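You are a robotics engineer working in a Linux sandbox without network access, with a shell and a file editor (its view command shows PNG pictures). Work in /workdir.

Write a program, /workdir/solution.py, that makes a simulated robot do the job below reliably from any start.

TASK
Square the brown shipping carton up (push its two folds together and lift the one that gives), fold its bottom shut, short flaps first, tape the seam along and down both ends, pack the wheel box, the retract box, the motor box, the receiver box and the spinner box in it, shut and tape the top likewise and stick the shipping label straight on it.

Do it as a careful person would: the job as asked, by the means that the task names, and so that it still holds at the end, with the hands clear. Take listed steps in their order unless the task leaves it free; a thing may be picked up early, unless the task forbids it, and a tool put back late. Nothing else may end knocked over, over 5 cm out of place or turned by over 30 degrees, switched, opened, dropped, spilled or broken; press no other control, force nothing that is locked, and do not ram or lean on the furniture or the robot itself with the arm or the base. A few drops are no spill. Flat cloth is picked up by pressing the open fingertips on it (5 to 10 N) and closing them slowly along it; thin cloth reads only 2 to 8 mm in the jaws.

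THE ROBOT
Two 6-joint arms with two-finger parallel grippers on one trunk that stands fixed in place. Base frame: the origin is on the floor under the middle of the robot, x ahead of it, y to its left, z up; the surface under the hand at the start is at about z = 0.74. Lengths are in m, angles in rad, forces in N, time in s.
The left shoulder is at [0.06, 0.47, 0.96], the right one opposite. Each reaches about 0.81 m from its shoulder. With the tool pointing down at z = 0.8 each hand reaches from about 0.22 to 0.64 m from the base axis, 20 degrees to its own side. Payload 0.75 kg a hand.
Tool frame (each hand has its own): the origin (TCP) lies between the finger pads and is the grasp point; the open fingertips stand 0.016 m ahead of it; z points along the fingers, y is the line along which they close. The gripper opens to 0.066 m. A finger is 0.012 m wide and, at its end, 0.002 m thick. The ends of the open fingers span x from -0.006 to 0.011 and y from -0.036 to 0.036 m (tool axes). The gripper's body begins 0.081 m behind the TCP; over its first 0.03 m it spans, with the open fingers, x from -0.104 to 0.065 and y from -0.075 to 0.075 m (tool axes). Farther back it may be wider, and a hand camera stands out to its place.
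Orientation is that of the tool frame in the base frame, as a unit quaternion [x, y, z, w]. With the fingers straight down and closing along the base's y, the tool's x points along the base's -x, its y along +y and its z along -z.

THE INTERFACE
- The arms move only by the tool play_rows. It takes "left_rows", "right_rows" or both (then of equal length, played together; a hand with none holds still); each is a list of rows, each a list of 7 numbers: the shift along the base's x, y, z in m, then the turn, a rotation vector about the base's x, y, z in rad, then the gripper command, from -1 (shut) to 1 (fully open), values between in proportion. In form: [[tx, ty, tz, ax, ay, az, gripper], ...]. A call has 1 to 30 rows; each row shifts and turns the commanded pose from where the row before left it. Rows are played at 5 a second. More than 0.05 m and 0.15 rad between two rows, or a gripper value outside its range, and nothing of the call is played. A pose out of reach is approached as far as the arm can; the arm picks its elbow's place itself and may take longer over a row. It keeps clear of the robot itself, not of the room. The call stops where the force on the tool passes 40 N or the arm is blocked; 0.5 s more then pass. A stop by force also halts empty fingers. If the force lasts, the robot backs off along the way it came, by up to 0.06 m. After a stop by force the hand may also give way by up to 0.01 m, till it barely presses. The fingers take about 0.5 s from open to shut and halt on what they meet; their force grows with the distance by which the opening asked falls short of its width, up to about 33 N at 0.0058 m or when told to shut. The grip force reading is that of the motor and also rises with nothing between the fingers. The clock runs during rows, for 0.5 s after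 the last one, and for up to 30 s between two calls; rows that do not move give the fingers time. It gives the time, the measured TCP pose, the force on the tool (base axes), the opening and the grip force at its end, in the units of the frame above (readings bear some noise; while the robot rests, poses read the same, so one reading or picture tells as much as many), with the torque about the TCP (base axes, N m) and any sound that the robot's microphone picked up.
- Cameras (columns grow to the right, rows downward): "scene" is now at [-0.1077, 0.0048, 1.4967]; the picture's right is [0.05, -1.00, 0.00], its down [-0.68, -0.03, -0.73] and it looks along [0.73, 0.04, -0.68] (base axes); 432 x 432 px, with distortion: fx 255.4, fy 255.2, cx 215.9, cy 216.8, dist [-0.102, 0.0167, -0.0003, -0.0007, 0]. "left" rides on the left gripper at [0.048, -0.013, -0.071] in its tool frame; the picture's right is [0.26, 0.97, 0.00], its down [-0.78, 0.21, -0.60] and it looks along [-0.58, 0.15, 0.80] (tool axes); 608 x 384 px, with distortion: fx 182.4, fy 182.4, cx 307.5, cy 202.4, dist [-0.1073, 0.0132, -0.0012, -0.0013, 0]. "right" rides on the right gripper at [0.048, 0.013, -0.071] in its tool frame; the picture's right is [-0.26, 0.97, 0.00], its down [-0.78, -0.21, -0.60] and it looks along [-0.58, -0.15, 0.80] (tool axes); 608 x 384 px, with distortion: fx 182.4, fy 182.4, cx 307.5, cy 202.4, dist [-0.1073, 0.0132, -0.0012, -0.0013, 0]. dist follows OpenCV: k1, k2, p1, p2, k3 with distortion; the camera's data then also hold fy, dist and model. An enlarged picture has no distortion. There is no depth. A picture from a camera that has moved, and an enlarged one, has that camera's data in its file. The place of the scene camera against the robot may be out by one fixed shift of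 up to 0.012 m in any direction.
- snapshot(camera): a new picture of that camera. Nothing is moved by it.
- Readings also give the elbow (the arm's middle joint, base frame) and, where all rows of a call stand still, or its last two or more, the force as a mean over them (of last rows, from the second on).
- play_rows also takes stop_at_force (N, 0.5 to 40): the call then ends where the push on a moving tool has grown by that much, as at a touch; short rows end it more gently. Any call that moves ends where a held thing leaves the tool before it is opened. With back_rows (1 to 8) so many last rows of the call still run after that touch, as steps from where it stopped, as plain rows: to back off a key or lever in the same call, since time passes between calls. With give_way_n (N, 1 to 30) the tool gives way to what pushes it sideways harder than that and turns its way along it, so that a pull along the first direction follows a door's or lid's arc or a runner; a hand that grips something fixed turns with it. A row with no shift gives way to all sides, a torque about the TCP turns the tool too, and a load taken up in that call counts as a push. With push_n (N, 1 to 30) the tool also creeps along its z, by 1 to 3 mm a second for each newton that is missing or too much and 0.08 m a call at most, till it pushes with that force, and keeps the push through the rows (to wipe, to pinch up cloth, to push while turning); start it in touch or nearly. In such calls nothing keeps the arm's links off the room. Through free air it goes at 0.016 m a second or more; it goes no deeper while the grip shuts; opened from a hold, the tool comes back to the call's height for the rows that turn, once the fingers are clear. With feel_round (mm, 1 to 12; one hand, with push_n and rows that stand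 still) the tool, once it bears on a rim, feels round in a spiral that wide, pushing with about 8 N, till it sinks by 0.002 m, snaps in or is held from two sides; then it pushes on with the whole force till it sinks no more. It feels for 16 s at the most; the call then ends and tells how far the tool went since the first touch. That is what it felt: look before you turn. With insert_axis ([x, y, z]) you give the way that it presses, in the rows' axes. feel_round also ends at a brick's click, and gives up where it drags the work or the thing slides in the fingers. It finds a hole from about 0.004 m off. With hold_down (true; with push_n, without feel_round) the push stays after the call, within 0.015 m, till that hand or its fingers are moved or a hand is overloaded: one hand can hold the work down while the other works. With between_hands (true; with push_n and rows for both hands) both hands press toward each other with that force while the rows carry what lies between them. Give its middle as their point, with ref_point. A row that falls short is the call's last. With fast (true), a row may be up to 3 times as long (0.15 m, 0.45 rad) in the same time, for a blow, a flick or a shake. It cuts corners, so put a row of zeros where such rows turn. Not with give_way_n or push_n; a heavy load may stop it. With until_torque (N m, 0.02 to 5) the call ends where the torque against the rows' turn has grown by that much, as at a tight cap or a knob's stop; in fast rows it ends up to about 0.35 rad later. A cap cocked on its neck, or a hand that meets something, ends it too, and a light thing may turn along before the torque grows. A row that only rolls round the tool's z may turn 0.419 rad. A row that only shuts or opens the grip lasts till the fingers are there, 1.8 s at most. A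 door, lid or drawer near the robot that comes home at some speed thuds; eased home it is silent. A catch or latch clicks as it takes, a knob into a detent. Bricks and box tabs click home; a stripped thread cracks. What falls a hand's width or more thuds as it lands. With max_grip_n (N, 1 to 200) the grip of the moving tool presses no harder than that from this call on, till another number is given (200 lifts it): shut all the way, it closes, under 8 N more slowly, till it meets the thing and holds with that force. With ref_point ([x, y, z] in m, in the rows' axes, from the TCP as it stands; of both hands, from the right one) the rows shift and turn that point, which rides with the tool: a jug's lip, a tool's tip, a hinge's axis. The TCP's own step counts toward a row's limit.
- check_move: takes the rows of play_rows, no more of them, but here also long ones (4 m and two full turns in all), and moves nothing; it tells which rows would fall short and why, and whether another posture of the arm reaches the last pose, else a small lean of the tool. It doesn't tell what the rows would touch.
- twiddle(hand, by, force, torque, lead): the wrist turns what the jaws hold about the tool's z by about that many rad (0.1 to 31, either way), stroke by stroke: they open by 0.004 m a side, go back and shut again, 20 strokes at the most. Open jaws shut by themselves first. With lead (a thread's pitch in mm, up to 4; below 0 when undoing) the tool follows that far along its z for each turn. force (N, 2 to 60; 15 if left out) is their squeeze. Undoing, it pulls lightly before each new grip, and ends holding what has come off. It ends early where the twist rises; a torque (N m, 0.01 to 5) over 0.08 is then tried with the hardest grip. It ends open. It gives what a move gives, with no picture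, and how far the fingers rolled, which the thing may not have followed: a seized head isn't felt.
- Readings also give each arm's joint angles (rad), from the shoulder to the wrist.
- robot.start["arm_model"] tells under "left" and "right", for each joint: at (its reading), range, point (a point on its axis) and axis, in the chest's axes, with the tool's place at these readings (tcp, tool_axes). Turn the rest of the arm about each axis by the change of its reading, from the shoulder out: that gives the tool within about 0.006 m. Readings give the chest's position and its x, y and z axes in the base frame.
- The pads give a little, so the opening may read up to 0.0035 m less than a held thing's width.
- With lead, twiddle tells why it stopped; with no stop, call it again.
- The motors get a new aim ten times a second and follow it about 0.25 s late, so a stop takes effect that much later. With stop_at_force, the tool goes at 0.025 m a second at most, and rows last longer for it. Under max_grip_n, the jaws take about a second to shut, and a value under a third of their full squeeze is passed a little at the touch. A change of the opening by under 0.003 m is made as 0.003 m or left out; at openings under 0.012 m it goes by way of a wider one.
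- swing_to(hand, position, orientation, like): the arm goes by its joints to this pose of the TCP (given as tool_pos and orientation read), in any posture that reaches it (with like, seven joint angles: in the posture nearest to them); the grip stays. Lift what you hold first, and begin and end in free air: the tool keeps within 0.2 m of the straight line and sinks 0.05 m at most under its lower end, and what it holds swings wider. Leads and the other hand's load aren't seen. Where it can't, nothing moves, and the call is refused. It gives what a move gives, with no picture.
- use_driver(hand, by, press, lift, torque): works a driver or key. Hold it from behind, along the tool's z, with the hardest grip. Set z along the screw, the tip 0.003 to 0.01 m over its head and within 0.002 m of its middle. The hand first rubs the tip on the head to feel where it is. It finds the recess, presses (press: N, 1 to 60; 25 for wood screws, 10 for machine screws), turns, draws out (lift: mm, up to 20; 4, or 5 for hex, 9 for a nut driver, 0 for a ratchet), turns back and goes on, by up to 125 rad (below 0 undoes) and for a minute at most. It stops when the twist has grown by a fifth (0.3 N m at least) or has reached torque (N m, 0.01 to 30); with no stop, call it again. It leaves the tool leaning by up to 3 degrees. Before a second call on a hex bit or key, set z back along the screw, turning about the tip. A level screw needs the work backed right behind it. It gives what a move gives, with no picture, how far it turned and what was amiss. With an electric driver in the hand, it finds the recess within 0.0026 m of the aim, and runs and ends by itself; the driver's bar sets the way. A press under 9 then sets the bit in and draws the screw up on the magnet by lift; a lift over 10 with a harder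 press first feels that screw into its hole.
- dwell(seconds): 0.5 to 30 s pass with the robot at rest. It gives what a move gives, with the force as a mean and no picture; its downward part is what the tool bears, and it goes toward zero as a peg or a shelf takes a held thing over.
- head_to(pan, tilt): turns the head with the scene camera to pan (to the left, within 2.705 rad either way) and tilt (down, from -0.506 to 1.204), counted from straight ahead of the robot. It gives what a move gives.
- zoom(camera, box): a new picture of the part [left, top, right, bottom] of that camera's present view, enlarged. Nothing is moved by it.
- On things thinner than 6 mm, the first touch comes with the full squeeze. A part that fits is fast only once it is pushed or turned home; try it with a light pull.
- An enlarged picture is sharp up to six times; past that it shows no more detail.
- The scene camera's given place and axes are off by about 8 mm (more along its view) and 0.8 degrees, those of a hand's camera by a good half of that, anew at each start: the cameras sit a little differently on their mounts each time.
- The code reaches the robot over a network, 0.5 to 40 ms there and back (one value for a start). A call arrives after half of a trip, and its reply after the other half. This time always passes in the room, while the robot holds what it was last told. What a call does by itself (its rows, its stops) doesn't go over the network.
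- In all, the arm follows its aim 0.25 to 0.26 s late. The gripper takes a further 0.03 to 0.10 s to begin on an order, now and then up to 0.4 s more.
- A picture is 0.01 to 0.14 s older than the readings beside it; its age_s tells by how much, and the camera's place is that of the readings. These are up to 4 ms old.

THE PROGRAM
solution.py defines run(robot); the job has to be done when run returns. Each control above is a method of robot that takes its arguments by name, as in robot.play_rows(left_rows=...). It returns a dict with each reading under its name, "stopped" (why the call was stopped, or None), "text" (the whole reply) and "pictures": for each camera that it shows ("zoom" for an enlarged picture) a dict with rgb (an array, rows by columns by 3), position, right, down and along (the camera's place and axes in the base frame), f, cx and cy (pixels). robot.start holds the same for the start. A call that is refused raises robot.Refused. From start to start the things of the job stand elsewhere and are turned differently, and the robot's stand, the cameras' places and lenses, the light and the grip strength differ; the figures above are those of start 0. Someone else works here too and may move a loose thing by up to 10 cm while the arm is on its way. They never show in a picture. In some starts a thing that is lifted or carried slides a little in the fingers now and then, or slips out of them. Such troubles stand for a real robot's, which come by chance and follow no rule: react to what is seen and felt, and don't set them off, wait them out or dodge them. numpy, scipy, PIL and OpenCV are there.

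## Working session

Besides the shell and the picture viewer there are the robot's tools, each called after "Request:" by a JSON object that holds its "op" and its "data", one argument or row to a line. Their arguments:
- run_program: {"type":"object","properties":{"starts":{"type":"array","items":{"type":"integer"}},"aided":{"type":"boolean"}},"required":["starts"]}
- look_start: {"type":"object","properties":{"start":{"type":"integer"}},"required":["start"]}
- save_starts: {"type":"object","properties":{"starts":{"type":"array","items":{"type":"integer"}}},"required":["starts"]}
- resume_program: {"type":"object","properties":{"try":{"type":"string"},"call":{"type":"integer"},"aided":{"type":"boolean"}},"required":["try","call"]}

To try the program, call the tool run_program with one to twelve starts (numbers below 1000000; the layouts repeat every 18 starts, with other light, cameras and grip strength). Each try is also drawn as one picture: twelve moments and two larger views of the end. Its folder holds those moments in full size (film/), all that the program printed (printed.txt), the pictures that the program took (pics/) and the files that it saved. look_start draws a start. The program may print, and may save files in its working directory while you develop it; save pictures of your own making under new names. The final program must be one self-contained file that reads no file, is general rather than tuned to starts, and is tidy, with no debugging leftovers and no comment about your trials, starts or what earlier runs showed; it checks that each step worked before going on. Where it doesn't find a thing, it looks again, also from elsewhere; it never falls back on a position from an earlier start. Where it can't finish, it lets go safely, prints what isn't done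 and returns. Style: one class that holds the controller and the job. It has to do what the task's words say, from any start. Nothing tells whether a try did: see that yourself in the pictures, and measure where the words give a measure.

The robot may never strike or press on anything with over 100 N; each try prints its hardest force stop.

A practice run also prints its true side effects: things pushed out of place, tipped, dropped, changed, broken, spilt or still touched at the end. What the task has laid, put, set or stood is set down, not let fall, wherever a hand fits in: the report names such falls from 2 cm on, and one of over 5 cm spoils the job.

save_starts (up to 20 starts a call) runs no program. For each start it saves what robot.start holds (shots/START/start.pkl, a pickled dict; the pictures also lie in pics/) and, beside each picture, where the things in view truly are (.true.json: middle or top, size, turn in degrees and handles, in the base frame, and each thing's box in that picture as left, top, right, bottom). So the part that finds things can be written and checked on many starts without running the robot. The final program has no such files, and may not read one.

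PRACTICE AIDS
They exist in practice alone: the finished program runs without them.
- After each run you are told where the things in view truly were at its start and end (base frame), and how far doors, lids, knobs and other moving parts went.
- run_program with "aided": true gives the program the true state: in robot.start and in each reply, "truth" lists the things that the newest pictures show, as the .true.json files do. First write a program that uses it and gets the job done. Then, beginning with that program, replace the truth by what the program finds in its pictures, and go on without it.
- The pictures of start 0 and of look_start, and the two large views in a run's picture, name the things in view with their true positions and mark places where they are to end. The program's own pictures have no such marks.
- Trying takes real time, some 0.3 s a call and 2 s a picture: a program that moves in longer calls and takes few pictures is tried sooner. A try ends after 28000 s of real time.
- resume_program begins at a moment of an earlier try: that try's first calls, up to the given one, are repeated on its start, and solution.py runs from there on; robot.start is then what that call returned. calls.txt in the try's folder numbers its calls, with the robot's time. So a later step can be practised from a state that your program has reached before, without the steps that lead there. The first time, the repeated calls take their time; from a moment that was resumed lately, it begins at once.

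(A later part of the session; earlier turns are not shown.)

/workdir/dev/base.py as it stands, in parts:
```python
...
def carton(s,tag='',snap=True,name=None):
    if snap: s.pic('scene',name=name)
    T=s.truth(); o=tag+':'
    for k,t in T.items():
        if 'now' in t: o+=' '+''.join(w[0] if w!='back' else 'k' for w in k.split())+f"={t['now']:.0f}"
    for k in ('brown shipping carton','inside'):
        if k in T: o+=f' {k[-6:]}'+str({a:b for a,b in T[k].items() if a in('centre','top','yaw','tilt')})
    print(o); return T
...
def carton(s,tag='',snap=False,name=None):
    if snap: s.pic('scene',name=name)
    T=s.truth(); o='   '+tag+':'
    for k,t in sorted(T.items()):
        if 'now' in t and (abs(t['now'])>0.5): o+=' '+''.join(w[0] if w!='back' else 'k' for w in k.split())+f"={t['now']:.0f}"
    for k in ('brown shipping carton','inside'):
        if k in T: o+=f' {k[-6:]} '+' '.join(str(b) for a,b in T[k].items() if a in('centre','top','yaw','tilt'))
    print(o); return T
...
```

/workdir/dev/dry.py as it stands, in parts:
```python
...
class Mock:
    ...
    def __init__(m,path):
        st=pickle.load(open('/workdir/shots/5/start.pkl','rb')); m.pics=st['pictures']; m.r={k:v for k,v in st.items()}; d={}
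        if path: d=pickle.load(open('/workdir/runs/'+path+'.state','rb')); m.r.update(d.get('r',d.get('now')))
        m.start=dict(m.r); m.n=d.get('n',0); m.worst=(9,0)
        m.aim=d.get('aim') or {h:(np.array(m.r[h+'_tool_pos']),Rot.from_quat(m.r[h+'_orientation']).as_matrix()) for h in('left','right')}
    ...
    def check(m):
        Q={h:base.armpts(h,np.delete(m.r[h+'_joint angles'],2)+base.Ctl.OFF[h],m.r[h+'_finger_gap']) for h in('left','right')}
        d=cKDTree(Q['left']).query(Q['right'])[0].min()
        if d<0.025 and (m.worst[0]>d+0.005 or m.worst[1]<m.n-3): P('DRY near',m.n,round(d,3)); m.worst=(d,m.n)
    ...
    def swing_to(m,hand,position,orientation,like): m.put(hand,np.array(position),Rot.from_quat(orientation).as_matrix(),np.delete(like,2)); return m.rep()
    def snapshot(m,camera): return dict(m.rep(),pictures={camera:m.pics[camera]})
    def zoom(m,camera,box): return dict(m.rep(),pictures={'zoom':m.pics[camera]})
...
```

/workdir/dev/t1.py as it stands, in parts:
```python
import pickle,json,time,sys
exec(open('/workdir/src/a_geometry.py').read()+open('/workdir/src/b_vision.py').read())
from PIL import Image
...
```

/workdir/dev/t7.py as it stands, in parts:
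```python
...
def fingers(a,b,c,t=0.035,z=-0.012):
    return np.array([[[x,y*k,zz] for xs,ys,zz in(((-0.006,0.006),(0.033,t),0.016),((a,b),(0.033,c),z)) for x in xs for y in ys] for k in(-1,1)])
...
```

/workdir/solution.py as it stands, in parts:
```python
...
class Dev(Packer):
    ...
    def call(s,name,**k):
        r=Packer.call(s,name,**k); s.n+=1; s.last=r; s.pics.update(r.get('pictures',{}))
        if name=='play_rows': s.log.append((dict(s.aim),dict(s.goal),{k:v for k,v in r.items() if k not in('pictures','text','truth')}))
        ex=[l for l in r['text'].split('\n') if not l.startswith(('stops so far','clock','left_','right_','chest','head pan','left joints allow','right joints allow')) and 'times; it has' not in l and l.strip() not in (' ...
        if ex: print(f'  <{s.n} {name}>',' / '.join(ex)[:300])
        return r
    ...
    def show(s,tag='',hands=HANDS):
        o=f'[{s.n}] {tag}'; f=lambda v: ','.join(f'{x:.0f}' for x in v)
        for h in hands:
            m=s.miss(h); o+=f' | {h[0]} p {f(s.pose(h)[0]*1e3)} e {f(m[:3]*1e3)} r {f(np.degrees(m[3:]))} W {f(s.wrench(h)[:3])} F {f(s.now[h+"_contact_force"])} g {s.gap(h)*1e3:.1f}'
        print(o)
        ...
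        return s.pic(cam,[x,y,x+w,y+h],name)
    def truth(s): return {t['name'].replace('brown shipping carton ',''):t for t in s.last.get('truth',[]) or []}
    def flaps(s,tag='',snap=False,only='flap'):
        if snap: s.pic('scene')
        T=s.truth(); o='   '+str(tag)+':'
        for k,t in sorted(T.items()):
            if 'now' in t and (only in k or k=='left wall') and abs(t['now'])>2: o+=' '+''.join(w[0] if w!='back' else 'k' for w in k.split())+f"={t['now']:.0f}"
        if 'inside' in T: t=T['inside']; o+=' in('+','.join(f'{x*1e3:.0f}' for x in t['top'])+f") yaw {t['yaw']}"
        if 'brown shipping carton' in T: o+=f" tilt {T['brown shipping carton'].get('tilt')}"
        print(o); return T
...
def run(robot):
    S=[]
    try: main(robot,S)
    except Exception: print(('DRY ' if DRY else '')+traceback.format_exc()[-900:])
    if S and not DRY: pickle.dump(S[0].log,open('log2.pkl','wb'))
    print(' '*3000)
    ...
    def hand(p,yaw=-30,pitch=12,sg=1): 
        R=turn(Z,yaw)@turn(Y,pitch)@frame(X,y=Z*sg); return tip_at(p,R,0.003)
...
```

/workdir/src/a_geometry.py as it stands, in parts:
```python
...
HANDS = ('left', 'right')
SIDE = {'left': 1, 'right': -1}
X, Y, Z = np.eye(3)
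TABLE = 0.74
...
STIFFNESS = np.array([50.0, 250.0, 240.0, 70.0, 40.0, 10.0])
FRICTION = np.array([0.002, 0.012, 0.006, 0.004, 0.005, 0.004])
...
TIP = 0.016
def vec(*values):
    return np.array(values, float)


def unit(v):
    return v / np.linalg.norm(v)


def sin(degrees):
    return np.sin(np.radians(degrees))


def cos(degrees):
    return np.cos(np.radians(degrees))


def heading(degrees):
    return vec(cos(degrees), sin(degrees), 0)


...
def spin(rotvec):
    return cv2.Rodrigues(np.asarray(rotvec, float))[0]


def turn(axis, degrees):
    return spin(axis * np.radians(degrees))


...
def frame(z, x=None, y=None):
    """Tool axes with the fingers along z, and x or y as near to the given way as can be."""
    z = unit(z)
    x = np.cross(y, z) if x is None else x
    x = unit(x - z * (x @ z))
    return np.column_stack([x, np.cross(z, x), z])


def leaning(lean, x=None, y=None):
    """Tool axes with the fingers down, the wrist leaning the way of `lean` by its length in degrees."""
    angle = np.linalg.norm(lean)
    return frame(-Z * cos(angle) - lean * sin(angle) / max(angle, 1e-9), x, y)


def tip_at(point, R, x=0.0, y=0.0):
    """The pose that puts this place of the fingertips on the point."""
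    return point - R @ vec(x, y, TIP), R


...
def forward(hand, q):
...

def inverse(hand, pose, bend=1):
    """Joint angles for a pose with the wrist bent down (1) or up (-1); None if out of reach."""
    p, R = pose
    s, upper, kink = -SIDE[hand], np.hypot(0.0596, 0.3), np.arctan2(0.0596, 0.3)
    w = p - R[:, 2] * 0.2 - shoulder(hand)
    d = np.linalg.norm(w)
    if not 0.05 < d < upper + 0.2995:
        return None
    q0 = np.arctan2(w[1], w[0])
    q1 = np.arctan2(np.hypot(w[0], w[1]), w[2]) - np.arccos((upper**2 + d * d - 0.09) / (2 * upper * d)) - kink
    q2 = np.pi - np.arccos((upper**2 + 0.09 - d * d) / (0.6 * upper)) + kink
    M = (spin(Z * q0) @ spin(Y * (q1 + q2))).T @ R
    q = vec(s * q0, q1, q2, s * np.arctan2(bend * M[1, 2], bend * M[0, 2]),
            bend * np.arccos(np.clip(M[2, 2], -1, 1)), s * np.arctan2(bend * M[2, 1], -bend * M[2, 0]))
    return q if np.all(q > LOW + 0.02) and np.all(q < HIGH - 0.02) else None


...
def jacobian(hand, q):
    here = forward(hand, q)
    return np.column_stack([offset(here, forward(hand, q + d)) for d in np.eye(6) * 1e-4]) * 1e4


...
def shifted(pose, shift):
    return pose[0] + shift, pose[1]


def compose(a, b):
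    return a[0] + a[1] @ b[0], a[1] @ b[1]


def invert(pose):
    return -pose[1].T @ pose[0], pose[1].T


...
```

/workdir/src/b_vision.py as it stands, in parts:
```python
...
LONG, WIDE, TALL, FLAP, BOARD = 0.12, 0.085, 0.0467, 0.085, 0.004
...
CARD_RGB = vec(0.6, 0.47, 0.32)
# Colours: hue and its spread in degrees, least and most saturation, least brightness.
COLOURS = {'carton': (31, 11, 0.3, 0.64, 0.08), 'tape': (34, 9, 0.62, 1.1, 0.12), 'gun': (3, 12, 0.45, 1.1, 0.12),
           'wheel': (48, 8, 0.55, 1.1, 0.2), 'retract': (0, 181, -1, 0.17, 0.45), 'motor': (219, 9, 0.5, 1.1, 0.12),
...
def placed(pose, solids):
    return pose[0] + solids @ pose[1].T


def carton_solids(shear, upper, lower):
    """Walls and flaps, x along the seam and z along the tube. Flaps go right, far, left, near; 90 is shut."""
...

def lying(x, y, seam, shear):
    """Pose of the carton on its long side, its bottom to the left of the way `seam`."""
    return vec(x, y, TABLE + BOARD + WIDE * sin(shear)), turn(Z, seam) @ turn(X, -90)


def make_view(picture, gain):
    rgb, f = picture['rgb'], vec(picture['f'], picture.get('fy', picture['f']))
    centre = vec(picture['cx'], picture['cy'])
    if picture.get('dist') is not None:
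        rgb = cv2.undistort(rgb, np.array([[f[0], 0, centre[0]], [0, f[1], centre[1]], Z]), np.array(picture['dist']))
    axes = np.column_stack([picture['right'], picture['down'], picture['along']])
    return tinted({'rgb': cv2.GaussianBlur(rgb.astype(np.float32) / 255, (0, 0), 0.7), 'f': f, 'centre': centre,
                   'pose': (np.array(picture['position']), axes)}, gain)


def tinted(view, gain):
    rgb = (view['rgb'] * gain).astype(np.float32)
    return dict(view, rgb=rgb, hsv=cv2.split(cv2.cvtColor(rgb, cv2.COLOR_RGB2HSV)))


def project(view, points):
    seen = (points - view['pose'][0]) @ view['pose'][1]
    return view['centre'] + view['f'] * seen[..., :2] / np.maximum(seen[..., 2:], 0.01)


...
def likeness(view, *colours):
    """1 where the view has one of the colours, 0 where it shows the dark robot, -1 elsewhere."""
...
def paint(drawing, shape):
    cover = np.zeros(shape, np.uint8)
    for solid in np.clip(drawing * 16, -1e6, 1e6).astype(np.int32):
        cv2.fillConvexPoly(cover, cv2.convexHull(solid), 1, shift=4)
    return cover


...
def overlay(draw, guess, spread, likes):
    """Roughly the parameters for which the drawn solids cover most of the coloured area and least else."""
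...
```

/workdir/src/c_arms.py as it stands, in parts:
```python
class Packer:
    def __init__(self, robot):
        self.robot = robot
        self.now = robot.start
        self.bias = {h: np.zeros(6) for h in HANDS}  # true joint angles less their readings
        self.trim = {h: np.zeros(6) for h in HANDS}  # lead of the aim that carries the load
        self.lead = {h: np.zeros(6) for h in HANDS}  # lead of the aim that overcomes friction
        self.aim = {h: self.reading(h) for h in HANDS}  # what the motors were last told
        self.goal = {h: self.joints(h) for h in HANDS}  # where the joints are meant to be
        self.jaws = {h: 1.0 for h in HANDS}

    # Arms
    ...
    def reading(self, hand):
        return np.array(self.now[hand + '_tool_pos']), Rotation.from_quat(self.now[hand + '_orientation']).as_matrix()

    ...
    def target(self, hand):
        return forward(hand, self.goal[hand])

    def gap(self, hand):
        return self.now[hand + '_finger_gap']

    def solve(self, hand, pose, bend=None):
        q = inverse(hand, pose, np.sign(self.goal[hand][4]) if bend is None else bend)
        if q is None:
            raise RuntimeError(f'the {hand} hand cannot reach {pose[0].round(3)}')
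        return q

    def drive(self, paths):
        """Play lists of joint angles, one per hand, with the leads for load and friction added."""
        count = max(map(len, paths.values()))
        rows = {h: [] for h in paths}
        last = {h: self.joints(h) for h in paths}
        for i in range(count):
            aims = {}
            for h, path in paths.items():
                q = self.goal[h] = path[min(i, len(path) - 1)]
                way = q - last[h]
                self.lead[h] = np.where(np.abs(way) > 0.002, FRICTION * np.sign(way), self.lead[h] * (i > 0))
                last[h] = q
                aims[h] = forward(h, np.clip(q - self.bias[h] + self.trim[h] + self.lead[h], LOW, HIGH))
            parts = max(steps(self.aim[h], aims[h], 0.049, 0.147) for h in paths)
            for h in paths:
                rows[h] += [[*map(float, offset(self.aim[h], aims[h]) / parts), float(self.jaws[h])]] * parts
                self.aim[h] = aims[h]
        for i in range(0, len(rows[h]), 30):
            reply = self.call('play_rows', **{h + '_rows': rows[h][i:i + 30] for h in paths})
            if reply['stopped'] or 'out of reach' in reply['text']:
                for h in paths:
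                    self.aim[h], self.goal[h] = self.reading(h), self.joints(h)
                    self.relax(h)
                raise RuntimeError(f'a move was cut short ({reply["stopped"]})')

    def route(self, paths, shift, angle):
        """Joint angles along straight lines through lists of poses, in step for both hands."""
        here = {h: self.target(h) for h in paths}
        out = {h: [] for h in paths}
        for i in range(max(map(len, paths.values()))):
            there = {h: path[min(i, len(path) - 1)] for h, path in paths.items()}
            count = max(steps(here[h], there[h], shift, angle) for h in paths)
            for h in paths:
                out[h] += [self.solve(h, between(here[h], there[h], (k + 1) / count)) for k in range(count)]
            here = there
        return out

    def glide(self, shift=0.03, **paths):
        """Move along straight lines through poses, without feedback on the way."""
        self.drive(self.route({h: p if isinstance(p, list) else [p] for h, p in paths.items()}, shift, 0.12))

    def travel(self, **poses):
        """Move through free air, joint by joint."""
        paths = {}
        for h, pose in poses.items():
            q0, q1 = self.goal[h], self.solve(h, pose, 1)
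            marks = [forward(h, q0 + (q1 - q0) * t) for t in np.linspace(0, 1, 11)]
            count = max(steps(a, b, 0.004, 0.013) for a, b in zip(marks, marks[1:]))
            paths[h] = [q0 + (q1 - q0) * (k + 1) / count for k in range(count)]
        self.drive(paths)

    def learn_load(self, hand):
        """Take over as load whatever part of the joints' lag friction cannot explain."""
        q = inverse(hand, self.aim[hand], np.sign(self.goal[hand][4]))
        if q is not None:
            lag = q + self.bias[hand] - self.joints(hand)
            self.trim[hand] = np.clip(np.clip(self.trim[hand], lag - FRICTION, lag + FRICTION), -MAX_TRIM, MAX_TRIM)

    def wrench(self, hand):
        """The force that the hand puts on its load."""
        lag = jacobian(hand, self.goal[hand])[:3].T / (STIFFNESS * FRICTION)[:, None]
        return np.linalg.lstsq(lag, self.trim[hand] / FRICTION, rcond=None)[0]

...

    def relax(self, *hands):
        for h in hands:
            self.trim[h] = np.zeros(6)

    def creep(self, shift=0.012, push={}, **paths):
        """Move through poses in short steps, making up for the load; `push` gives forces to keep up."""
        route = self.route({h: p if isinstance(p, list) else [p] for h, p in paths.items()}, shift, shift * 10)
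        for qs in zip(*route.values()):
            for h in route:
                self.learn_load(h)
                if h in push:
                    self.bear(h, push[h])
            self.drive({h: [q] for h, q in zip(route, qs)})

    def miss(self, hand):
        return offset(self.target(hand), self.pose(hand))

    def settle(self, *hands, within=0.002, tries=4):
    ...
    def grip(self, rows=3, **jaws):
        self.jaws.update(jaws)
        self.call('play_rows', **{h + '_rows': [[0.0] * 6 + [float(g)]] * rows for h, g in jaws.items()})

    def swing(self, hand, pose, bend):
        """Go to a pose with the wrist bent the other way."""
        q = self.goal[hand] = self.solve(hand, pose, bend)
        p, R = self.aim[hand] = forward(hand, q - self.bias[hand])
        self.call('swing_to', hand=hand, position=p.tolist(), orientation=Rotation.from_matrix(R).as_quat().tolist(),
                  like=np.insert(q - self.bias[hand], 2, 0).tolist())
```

```bash
cd /workdir; python3 - <<'E'
s=open('src/b_vision.py').read()
old=s[s.index('def lying'):s.index('def make_view')]
s=s.replace(old,'''def carton_pose(stance, x, y, seam, shear):
    """Lying, its upper flaps point to the left of the way `seam`; on stilts, it stands on its lower flaps."""
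    if stance == 'lying':
        return vec(x, y, TABLE + BOARD + WIDE * sin(shear)), turn(Z, seam) @ turn(X, -90)
    return vec(x, y, TABLE + TALL + BOARD + (FLAP if stance == 'on stilts' else BOARD)), turn(Z, seam)


''')
s=s.replace('''def project(''','''def eye(view, bias, slip):
    """Where the camera truly was, given the joints' errors and its own error on its mount."""
    pose = view['mount'][0] + slip[:3], spin(slip[3:]) @ view['mount'][1]
    return compose(forward(view['camera'], view['joints'] + bias), pose) if view['camera'] in HANDS else pose


def project(''')
s=s.replace("COLOURS = {'carton'","COLOURS = {'warm': (31, 22, 0.2, 0.7, 0.2), 'carton'")
s=s.replace("CUBE = ","""FINGERS = np.array([[[x, y * side, z] for xs, ys, z in (((-0.003, 0.009), (0.033, 0.035), 0.015),
                                                        ((-0.006, 0.0155), (0.033, 0.044), -0.013))
                     for x in xs for y in ys] for side in (-1, 1)])
CUBE = """)
open('src/b_vision.py','w').write(s)

s=open('src/c_arms.py').read()
s=s.replace('''

class Packer:''','''

# Joint angles from which the hand cameras look at the flat carton.
OUTLOOKS = np.array([[0.5, 0.6, 1.0, 0.35, 1.7, -0.3], [0.0, 0.33, 1.7, 0.74, 1.38, -1.36], [0.27, 0.34, 1.76, 0.68, 1.11, -2.1],
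                     [0.55, -0.04, 2.2, 0.52, 0.51, -1.02], [0.75, 0.17, 1.9, 0.0, 0.67, 0.22], [0.65, 0.09, 2.0, -0.05, 0.66, 1.36],
                     [1.1, 0.06, 1.76, -0.55, 1.17, 1.13], [0.62, 0.5, 1.1, -0.08, 1.62, 1.3]])


class Packer:''',1)
s=s.replace('''        self.jaws = {h: 1.0 for h in HANDS}
''','''        self.point = {h: Z * TIP for h in HANDS}  # where forces act, in tool axes
        self.jaws = {h: 1.0 for h in HANDS}
        self.adrift = set()  # hands whose aim the robot has cut short
        self.gain = {c: np.ones(3) for c in CAMERAS}  # white balance
        self.slip = {c: np.zeros(6) for c in CAMERAS}  # errors of the cameras on their mounts
        self.lens = {}
        self.stance = 'lying'
        self.place = vec(0.42, 0.01, 90, 2)  # the carton's x, y, way of its seam and angle between its walls
        self.upper, self.lower = np.zeros(4), np.zeros(4)  # angles of its flaps
''')
s=s.replace("def drive(self, paths):","def drive(self, paths, push={}):").replace('''                last[h] = q
''','''                last[h] = q
                if h in push:
                    self.trim[h] = self.leverage(h) @ push[h] / STIFFNESS
''')
s=s.replace('''            if reply['stopped'] or 'out of reach' in reply['text']:
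                for h in paths:
                    self.aim[h], self.goal[h] = self.reading(h), self.joints(h)
                    self.relax(h)
''','''            self.adrift |= {h for h in paths if h + ' hand out of reach' in reply['text']}
            if reply['stopped']:
                for h in paths:
                    self.aim[h], self.goal[h] = self.reading(h), self.joints(h)
                    self.adrift.add(h)
                    self.relax(h)
''')
s=s.replace('''    def glide(self, shift=0.03, **paths):
        """Move along straight lines through poses, without feedback on the way."""
        self.drive(self.route({h: p if isinstance(p, list) else [p] for h, p in paths.items()}, shift, 0.12))
''','''    def glide(self, shift=0.03, push={}, **paths):
        """Move along straight lines through poses, without feedback on the way; `push` gives forces to put on."""
        self.drive(self.route(paths, shift, 0.12), push)
''')
s=s.replace('''        here = {h: self.target(h) for h in paths}
''','''        paths = {h: path if isinstance(path, list) else [path] for h, path in paths.items()}
        here = {h: self.target(h) for h in paths}
''').replace("route = self.route({h: p if isinstance(p, list) else [p] for h, p in paths.items()}, shift, shift * 10)","route = self.route(paths, shift, shift * 10)")
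old=s[s.index('    def wrench'):s.index('    def relax')]
s=s.replace(old,'''    def leverage(self, hand):
        """Joint torques for each newton at the hand's working point."""
        J = jacobian(hand, self.goal[hand])
        return J[:3].T + np.cross(J[3:].T, self.target(hand)[1] @ self.point[hand])

    def load(self, hand):
        """The force that the hand is putting on."""
        lag = self.leverage(hand) / (STIFFNESS * FRICTION)[:, None]
        return np.linalg.lstsq(lag, self.trim[hand] / FRICTION, rcond=None)[0]

    def bear(self, hand, force):
        """Set the push along the given force's line to that force."""
        way = unit(force)
        self.trim[hand] = self.trim[hand] + self.leverage(hand) @ (force - way * (self.load(hand) @ way)) / STIFFNESS

''')
s=s.replace('''    def swing(self, hand, pose, bend):
        """Go to a pose with the wrist bent the other way."""
        q = self.goal[hand] = self.solve(hand, pose, bend)
''','''    def swing(self, hand, pose):
        """Give the motors a fresh aim."""
        q = self.goal[hand] = self.solve(hand, pose)
        self.adrift.discard(hand)
''')
s=s.replace("def solve(self, hand, pose, bend=None):\n        q = inverse(hand, pose, np.sign(self.goal[hand][4]) if bend is None else bend)","def solve(self, hand, pose):\n        q = inverse(hand, pose)")
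s=s.replace("self.solve(h, pose, 1)","self.solve(h, pose)").replace("inverse(hand, self.aim[hand], np.sign(self.goal[hand][4]))","inverse(hand, self.aim[hand])")
s+='''
    def rise(self, height, *hands):
        self.relax(*hands)
        low = [h for h in hands if self.target(h)[0][2] < height - 0.01]
        if low:
            self.glide(0.04, **{h: shifted(self.target(h), Z * (height - self.target(h)[0][2])) for h in low})

    def park(self, *hands):
        """Out of the way, with the hand cameras facing the middle of the table."""
        self.relax(*hands)
        poses = {h: (vec(0.33, 0.38 * SIDE[h], 1.06), frame(-Z, x=Y * SIDE[h])) for h in hands}
        self.travel(**poses)
        for h in self.adrift & set(hands):
            self.swing(h, poses[h])
'''
open('src/c_arms.py','w').write(s)
s=open('src/a_geometry.py').read()
s=s.replace("SIDE = {","CAMERAS = ('scene',) + HANDS\nSIDE = {")
open('src/a_geometry.py','w').write(s)
E
cat > src/d_sight.py <<'E'

    # Sight

    def look(self, camera, middle=None, size=None):
        """A view from a camera; with a middle and a size, an enlarged one of that space."""
        joints = self.joints(camera) - self.bias[camera] if camera in HANDS else None
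        if middle is None:
            picture = self.call('snapshot', camera=camera)['pictures'][camera]
        else:
            lens = self.corrected(dict(self.lens[camera], joints=joints))
            whole = vec(*lens['rgb'].shape[1::-1]) - 1
            part = whole * np.clip(size * lens['f'][0] / np.linalg.norm(middle - lens['pose'][0]) / whole[1], 0.17, 1)
            corner = np.clip(project(lens, middle) - part / 2, 0, whole - part)
            picture = self.call('zoom', camera=camera, box=[round(v) for v in (*corner, *corner + part)])['pictures']['zoom']
        view = make_view(picture, self.gain[camera])
        view.update(camera=camera, joints=joints, mount=view['pose'])
        if camera in HANDS:
            view['mount'] = compose(invert(forward(camera, joints)), view['pose'])
        if middle is None:
            self.lens[camera] = view
        return self.corrected(view)

    def corrected(self, view):
        return dict(view, pose=eye(view, self.bias.get(view['camera']), self.slip[view['camera']]))

    def solids(self, place, upper):
        return placed(carton_pose(self.stance, *place), carton_solids(place[3], upper, self.lower))

    def middle(self):
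        return carton_pose(self.stance, *self.place)[0]

    def match(self, views, shear=0.5, flaps=1):
        """Fit the carton to the views and tell how well it fits; the numbers say how unsure its angles are."""
        likes = [likeness(v, 'carton', 'tape') for v in views]

        def draw(x):
            solids = self.solids(x[:4], x[4:])
            return [project(v, solids) for v in views]

        guess, spread = np.r_[self.place, self.upper], np.r_[0.04, 0.04, 12, shear, np.ones(4) * flaps]
        rough = overlay(lambda x: draw(np.r_[x, self.upper]), self.place, spread[:4] * vec(1, 1, 1, shear > 1), likes)[0]
        x, quality = fit(draw, np.r_[rough, self.upper], guess, spread, views, likes, (10, 6, 3))
        return x[:4], x[4:], quality

    def survey(self, cameras=CAMERAS, **unsure):
        """Find the carton anew and tell how far it is from where it was thought to be."""
        for size in (0.55, 0.9):
            place, upper, quality = self.match([self.look(c, self.middle(), size) for c in cameras], **unsure)
            if quality > 0.55:
                change = np.linalg.norm((place - self.place) * vec(1, 1, 0.002, 0))
                self.place, self.upper = place, upper
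                return change
        raise RuntimeError('the carton is not seen in the shape that it should have')

    def balance(self, views):
        """Take the white balance of a camera from the carton's board."""
        solids = self.solids(self.place, self.upper)
        board = [v['rgb'][(paint(project(v, solids), v['rgb'].shape[:2]) > 0) & (likeness(v, 'warm') > 0)] for v in views]
        if sum(map(len, board)) < 500:
            raise RuntimeError('the flat carton is not found')
        gain = CARD_RGB / np.median(np.concatenate(board), axis=0)
        self.gain[views[0]['camera']] *= gain
        return [tinted(v, gain) for v in views]

    def centre_on_fingers(self, views):
        """The shift of a hand camera on its mount, from the outline of the open fingers."""
        view = dict(views[0], rgb=np.percentile([v['rgb'] for v in views], 85, axis=0))
        dark = np.where(view['rgb'].max(2) < 0.3, 1, -1).astype(np.float32)
        return fit(lambda x: [project(dict(view, pose=shifted(view['mount'], x)), FINGERS)],
                   np.zeros(3), np.zeros(3), np.full(3, 0.005), [view], [dark], (14, 7, 3, 2))[0]

    def calibrate(self):
        """Find the joints' and the cameras' errors from many views of the flat carton's outline."""
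        self.call('head_to', pan=0.0, tilt=0.85)
        self.park(*HANDS)
        self.balance([self.look('scene')])
        for _ in range(3):
            self.survey(['scene'])
            views = {h: [self.look(h)] for h in HANDS}
            for q in OUTLOOKS:
                self.travel(**{h: forward(h, q) for h in HANDS})
                for h in HANDS:
                    views[h].append(self.look(h))
            self.park(*HANDS)
            if self.survey(['scene']) < 0.004 and self.adjust(views) > 0.7:
                return
        raise RuntimeError('the cameras do not agree about the flat carton')

    def adjust(self, views):
        views = {c: self.balance(v) for c, v in dict(views, scene=[self.look('scene', self.middle(), 0.6)]).items()}
        likes = {c: [likeness(v, 'carton') for v in views[c]] for c in CAMERAS}

        def draw(x, cameras=CAMERAS):
            solids = self.solids(np.r_[x[:3], self.place[3]], self.upper)
            errors = dict(zip(CAMERAS, x[3:].reshape(3, 2, 6)))
            return [project(dict(v, pose=eye(v, *errors[c])), solids) for c in cameras for v in views[c]]

        arm, mount = vec(0.02, 0.02, 0.02, 0.04, 0.04, 0.05), np.repeat([0.0005, 0.005], 3)
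        spread = np.r_[0.03, 0.03, 3, arm, np.repeat([0.008, 0.012], 3), arm, mount, arm, mount]
        guess = np.r_[self.place[:3], np.zeros(36)]
        for h, at in zip(HANDS, (15, 27)):
            guess[at + 6:at + 9] = self.centre_on_fingers(views[h])
        x = guess.copy()
        for h, at in zip(HANDS, (15, 27)):
            x[at:at + 6] = overlay(lambda b: draw(np.r_[x[:at], b, x[at + 6:]], [h]), np.zeros(6), arm, likes[h])[0]
        x, quality = fit(draw, x, guess, spread, *(sum((a[c] for c in CAMERAS), []) for a in (views, likes)), (12, 8, 4, 3, 3))
        self.place[:3] = x[:3]
        for c, (bias, slip) in zip(CAMERAS, x[3:].reshape(3, 2, 6)):
            self.slip[c] = slip
            if c in HANDS:
                self.goal[c] = self.goal[c] + bias - self.bias[c]
                self.bias[c] = bias
        return quality
E
cat > src/e_carton.py <<'E'

    # The carton

    def axes(self):
        """The carton's middle on the floor, the way of its seam and the way to the left of that."""
        return vec(*self.place[:2], 0), heading(self.place[2]), heading(self.place[2] + 90)

    def near(self, x, y, seam, within):
        return np.linalg.norm((self.place[:3] - vec(x, y, seam)) * vec(1, 1, 0.002)) < within

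    def insist(self, action, done, failure):
        for _ in range(3):
            if done():
                return
            action()
        if not done():
            raise RuntimeError(failure)

    def hover(self, poses):
        """Bring the hands to the poses that the function gives, anew if the carton has been moved meanwhile."""
        for _ in range(4):
            self.travel(**poses())
            if self.survey(['scene']) < 0.012:
                return
        raise RuntimeError('the carton does not stay in its place')

    def slide_flat(self):
        """Press two fingertips on the flat carton and slide it to the middle of the table."""
        def tips(place, z):
            return {h: tip_at(vec(*place[:2], z) + heading(place[2]) * 0.14 * SIDE[h], leaning(Y * SIDE[h] * 15, x=-X))
                    for h in HANDS}

        self.jaws.update(left=-1, right=-1)
        self.hover(lambda: tips(self.place, 0.81))
        self.glide(0.015, **tips(self.place, TABLE + 0.012))
        self.settle(*HANDS)
        way = [tips(self.place[:3] + (FLAT_PLACE - self.place[:3]) * t, TABLE + 0.01) for t in (0, 0.5, 1, 1, 1)]
        self.creep(0.015, {h: -Z * 7 for h in HANDS}, **in_step(way))
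        self.place[:3] = FLAT_PLACE
        self.rise(0.83, *HANDS)
        self.survey(['scene'])

    def pop_open(self):
        """Push the two folds together, lift the right one and lead it up till the walls stand square."""
        def tips(shear, gap=0.0, rise=0.0, lead=None):
            c, d, W = self.axes()
            lead = shear if lead is None else lead
            fold = c + d * (LONG + WIDE - np.interp(lead, [20, 70], [0, 0.07])) + Z * (TABLE + rise)
            other = fold - d * 2 * (LONG + WIDE * cos(shear)) + Z * (2 * WIDE * sin(shear) + np.interp(shear, [0, 13, 60, 90], [0, 0.012, 0.012, 0.004]))
            return {'left': tip_at(fold + d * (0.004 + gap) + Z * 0.002, leaning(d * np.interp(lead, [45, 85], [22, 40]), x=W), 0.003),
                    'right': tip_at(other - d * (0.005 + gap) + Z * 0.003, leaning(0 * d, x=W), 0.003)}

        def squeeze(force):
            return {h: -self.axes()[1] * SIDE[h] * force for h in HANDS}

        self.jaws.update(left=-1, right=-1)
        self.hover(lambda: tips(0, 0.012, 0.07))
        self.glide(0.02, **tips(0, 0.012, 0.015))
        self.settle(*HANDS)
        self.glide(0.008, **in_step([tips(0, 0.012), tips(0, 0.004)]))
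        self.settle(*HANDS, within=0.001)
        self.glide(0.01, squeeze(5), **tips(0))
        self.glide(0.01, squeeze(6), **tips(10))
        for shear, force in ((11, 16), (20, 14), (30, 12), (40, 9), (50, 7.5), (60, 6), (75, 5), (90, 4.5)):
            self.glide(0.012, squeeze(force), **tips(shear))
        self.glide(0.012, squeeze(1), **in_step([tips(shear, lead=90) for shear in (70, 50, 35)]))
        self.relax(*HANDS)
        self.glide(0.02, **tips(35, 0.03, 0.015, 90))
        self.rise(0.95, *HANDS)
        self.park(*HANDS)
        self.place += np.r_[self.axes()[1][:2] * -0.055, 0, 33 - self.place[3]]
        self.survey(shear=20)

    def stand_up(self):
        """Take the lying carton by the flap of its top wall, let it hang and set it down."""
        def grasp(depth, rise):
            pose = carton_pose('lying', *self.place)
            edge = placed(pose, vec(0, -(WIDE * sin(self.place[3]) + BOARD / 2), TALL + BOARD + FLAP - depth))
            return tip_at(edge - self.axes()[1] * aside + Z * rise, turn(self.axes()[1], 35) @ frame(heading(self.place[2] - 65), y=-Z))

        aside = 0.02 * cos(self.place[3])
        self.jaws['right'] = 1
        self.hover(lambda: {'right': grasp(-0.01, 0.1)})
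        self.glide(0.02, right=grasp(0.004, 0.015))
        self.settle('right')
        self.glide(0.015, right=grasp(0.028, -0.004))
        self.jaws['right'] = -1
        self.glide(0.008, right=grasp(0.028, 0.028))
        self.stance = 'upright' if self.lower.any() else 'on stilts'
        top = self.middle()[2] + TALL + BOARD + FLAP
        x, y = STAND_PLACE[:2] + vec(WIDE * sin(self.place[3]), -aside)
        held = self.target('right')
        R = turn(Y, 90) @ frame(heading(25), y=-Z)
        self.glide(0.02, right=[(held[0] + Z * 0.1, turn(Y, 10) @ held[1]), tip_at(vec(x, y, top + 0.01), turn(Y, -4) @ R)])
        self.glide(0.01, right=tip_at(vec(x, y, top - 0.03), R))
        self.grip(right=0.3)
        self.rise(top + 0.03, 'right')
        self.park('right')
        self.place[:3] = STAND_PLACE
        self.survey(shear=10, flaps=5)

    def twist_square(self):
        """Take the short flaps and bend the walls' creases past square, so that they spring back to square."""
        def grasps(place, z):
            c, d, u = vec(*place[:2], z), heading(place[2]), heading(place[2] + place[3])
            reach = d * LONG + u * 0.025 - np.cross(Z, u) * BOARD / 2
            return {h: tip_at(c + reach * SIDE[h], frame(-Z, x=u)) for h in HANDS}

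        self.jaws.update(left=0.2, right=0.2)
        self.hover(lambda: grasps(self.place, 1.04))
        self.settle(*HANDS)
        self.glide(0.015, **grasps(self.place, 0.975))
        self.grip(left=-1, right=-1)
        self.glide(0.02, **in_step([grasps(np.r_[STAND_PLACE, shear], 0.98) for shear in (60, 90, 120, 146, 146, 120, 90)]))
        self.grip(left=0.3, right=0.3)
        self.rise(1.05, *HANDS)
        self.park(*HANDS)
        self.place = np.r_[STAND_PLACE, 90]
        self.survey(shear=15, flaps=3)

    def square_up(self):
        self.insist(self.slide_flat, lambda: self.near(*FLAT_PLACE, 0.018), 'the flat carton does not slide')
        self.insist(self.pop_open, lambda: self.place[3] > 18, 'the carton does not open')
        self.stand_up()
        self.insist(self.twist_square, lambda: self.place[3] > 82, 'the carton does not stay square')
E
python3 - <<'E'
s=open('/workdir/src/a_geometry.py').read()
s+='''

def in_step(stages):
    """Turn a list of the hands' poses into a list of poses for each hand."""
    return {h: [stage[h] for stage in stages] for h in stages[0]}
''' if 'in_step' not in s else ''
s=s.replace("def inverse(hand, pose, bend=1):\n    \"\"\"Joint angles for a pose with the wrist bent down (1) or up (-1); None if out of reach.\"\"\"","def inverse(hand, pose):\n    \"\"\"Joint angles for a pose, with the wrist bent down; None if out of reach.\"\"\"")
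s=s.replace("s * np.arctan2(bend * M[1, 2], bend * M[0, 2]),\n            bend * np.arccos(np.clip(M[2, 2], -1, 1)), s * np.arctan2(bend * M[2, 1], -bend * M[2, 0]))","s * np.arctan2(M[1, 2], M[0, 2]),\n            np.arccos(np.clip(M[2, 2], -1, 1)), s * np.arctan2(M[2, 1], -M[2, 0]))")
open('/workdir/src/a_geometry.py','w').write(s)
s=open('/workdir/src/c_arms.py').read()
s=s.replace("# Joint angles from which","# Where the carton is worked on: x, y and the way of its seam.\nFLAT_PLACE = vec(0.44, 0.02, 90)\nSTAND_PLACE = vec(0.39, 0.02, 90)\n\n# Joint angles from which")
open('/workdir/src/c_arms.py','w').write(s)
E
cat > dev/dv.py <<'E'

import os, pickle, traceback, time
from PIL import Image
np.set_printoptions(precision=3, suppress=True, linewidth=200)
DRY='dry' in os.getcwd()
def variant(): return int(os.getcwd().split('start')[-1].split('_')[0].split('/')[0])//18
def I(v,k=1): return ','.join(f'{x*k:.0f}' for x in v)
def _drawn(view,drawing):
    o=(np.clip(view['rgb'],0,1)*255).astype(np.uint8).copy()
    for s in drawing: cv2.polylines(o,[cv2.convexHull((np.clip(s,-1e4,1e4)*16).astype(np.int32))],True,(0,255,0),1,cv2.LINE_AA,4)
    return o
_fit=fit; _K=[0]; LASTQ=[1]
def fit(draw,x,guess,spread,views,likes,reaches):
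    if DRY: return guess.copy(),1.0
    x,q=_fit(draw,x,guess,spread,views,likes,reaches); _K[0]+=1; LASTQ[0]=q
    ims=[_drawn(v,d) for v,d in list(zip(views,draw(x)))[:3]]
    Image.fromarray(np.hstack([cv2.resize(m,(m.shape[1]*384//m.shape[0],384)) for m in ims])).save(f'fit{_K[0]:03d}.jpg',quality=90)
    return x,q
if DRY: overlay=lambda draw,guess,spread,likes:(guess.copy(),1)
class Dev(Packer):
    def __init__(s,robot,state=None,n=0):
        s.n=n; s.log=[]; s.v={}; s.last=robot.start; s.T={}; s.verbose=False; s.tracing=''
        Packer.__init__(s,robot)
        if state:
            if '_start' not in state: state=state.replace('/','_start%s/'%('5' if DRY else os.getcwd().split('start')[-1].split('_')[0]))
            d=pickle.load(open('/workdir/runs/'+state+'.state','rb')); now=s.now; s.__dict__.update(d); s.now=s.now if DRY else now
    def call(s,name,**k):
        r=Packer.call(s,name,**k); s.n+=1; s.last=r
        if r.get('truth'): s.T.update({t['name'].replace('brown shipping carton ',''):dict(t,n=s.n) for t in r['truth']})
        if name=='play_rows': s.log.append((s.n,dict(s.aim),dict(s.goal),{k:v for k,v in r.items() if k not in('pictures','text','truth')}))
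        ex=[l for l in r['text'].split('\n') if not l.startswith(('stops so far','clock','left_','right_','chest','head pan','left joints allow','right joints allow','picture','zoom','camera')) and 'times; it has' not in l and l.strip() not in ('','taken')]
        if ex and name not in('zoom','snapshot'): print(f'  <{s.n} {name}>',' / '.join(ex).replace('out of reach, approached as far as the arm can','OOR')[:200])
        if s.tracing and name=='play_rows': s.show('',[h for h in HANDS if h+'_rows' in k]); s.flaps(only=s.tracing) if s.tracing!='-' else 0
        return r
    def save(s,name):
        d={k:v for k,v in s.__dict__.items() if k not in('robot','log','last','tracing','verbose')}; d['now']={k:v for k,v in s.now.items() if k!='pictures'}
        pickle.dump(d,open(name+'.state','wb')); print('SAVED',name,s.n,'t',round(s.now['clock']))
    def show(s,tag='',hands=HANDS):
        o=f'[{s.n}] {tag}'
        for h in hands:
            m=s.miss(h); o+=f' | {h[0]} p {I(s.pose(h)[0],1e3)} e {I(m[:3],1e3)} r {I(np.degrees(m[3:]))} W {I(s.load(h))} g {s.gap(h)*1e3:.0f}'
        print(o)
    def peek(s,P,size,name,cam='scene'):
        v=s.look(cam,P,size)
        if not DRY: Image.fromarray((np.clip(v['rgb'],0,1)*255).astype(np.uint8)).save(name+'.png'); pickle.dump(dict(v,hsv=None,truth=s.last.get('truth')),open(name+'.pkl','wb'))
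        return v
    def true_carton(s):
        W=[s.T.get(k+' wall') for k in('front','back','left','right')]
        if not all(w and w['n']>=s.n-3 and 'centre' in w for w in W[:2]): return ''
        c=(vec(*W[0]['centre'])+W[1]['centre'])/2; t=s.T.get('brown shipping carton',{})
        return f" true {I(c,1e3)} yaw {s.T.get('inside',{}).get('yaw')} tilt {t.get('tilt')}"
    def flaps(s,tag='',snap=False,only='flap'):
        if snap: s.look('scene')
        o='   '+str(tag)+':'
        for k,t in sorted(s.T.items()):
            if 'now' in t and (only in k or k=='left wall') and abs(t['now'])>2: o+=' '+''.join(w[0] if w!='back' else 'k' for w in k.split())+f"={t['now']:.0f}"
        print(o+s.true_carton())
    def survey(s,cameras=CAMERAS,**k):
        try: return Packer.survey(s,cameras,**k)
        finally: s.flaps(f'[{s.n}] f{_K[0]} see{len(cameras)} q{LASTQ[0]:.2f} {I(s.place*vec(1e3,1e3,1,1))} u {I(s.upper)}')
    def balance(s,v): return v if DRY else Packer.balance(s,v)
    def adjust(s,v):
        q=Packer.adjust(s,v); print('calib',round(q,2),I(s.place*vec(1e3,1e3,1,1)),'|',' | '.join(I(s.bias[h],1e3) for h in HANDS),'|',I(s.slip['scene'],1e3),s.true_carton()); return q
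    def thing(s,name,tag=''):
        t=s.T.get(name); print('   ',tag,name,{k:v for k,v in t.items() if k in('centre','top','yaw','tilt')} if t else None); return t
def run(robot):
    S=[]
    try: main(robot,S)
    except Exception: print(('DRY ' if DRY else '')+traceback.format_exc()[-(900 if DRY else 500):])
    if S and not DRY: pickle.dump(S[0].log,open('log2.pkl','wb'))
    print(' '*3000)
E
cat > dev/mk.sh <<'E'
#!/bin/bash
# usage: mk.sh main.py [state]   builds the dev solution and dry-runs it
cd /workdir; cat src/[a-y]_*.py dev/dv.py "$1" > solution.py; python3 dev/dry.py $2
E
cat > dev/m1.py <<'E'
def main(robot,S):
    s=Dev(robot); S.append(s)
    s.calibrate(); s.save('calibrated')
    s.insist(s.slide_flat, lambda: s.near(*FLAT_PLACE, 0.018), 'slide'); s.save('slid')
    s.insist(s.pop_open, lambda: s.place[3] > 18, 'open'); s.save('open')
    s.stand_up(); s.save('stands')
    s.insist(s.twist_square, lambda: s.place[3] > 82, 'square'); s.save('square')
E
sed -i "s/+base.Ctl.OFF\[h\]/+(d0.get('bias') or {h:0})[h]/; s/m.start=dict(m.r);/globals()['d0']=d; m.start=dict(m.r);/" dev/dry.py; bash dev/mk.sh dev/m1.py
```

```text
DRY Traceback (most recent call last):
  File "/workdir/solution.py", line 809, in run
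    try: main(robot,S)
         ~~~~^^^^^^^^^
  File "/workdir/solution.py", line 815, in main
    s.calibrate(); s.save('calibrated')
    ~~~~~~~~~~~^^
  File "/workdir/solution.py", line 583, in calibrate
    for q in OUTLOOKS:
             ^^^^^^^^
NameError: name 'OUTLOOKS' is not defined

dry ok 6
```

```bash
cd /workdir; python3 - <<'E'
s=open('src/c_arms.py').read()
s='''

# Where the carton is worked on: x, y and the way of its seam.
FLAT_PLACE = vec(0.44, 0.02, 90)
STAND_PLACE = vec(0.39, 0.02, 90)

# Joint angles from which the hand cameras look at the flat carton.
OUTLOOKS = np.array([[0.5, 0.6, 1.0, 0.35, 1.7, -0.3], [0.0, 0.33, 1.7, 0.74, 1.38, -1.36], [0.27, 0.34, 1.76, 0.68, 1.11, -2.1],
                     [0.55, -0.04, 2.2, 0.52, 0.51, -1.02], [0.75, 0.17, 1.9, 0.0, 0.67, 0.22], [0.65, 0.09, 2.0, -0.05, 0.66, 1.36],
                     [1.1, 0.06, 1.76, -0.55, 1.17, 1.13], [0.62, 0.5, 1.1, -0.08, 1.62, 1.3]])


'''+s[s.index('class Packer'):]
open('src/c_arms.py','w').write(s)
E
bash dev/mk.sh dev/m1.py
```

```text
dry ok 108
```

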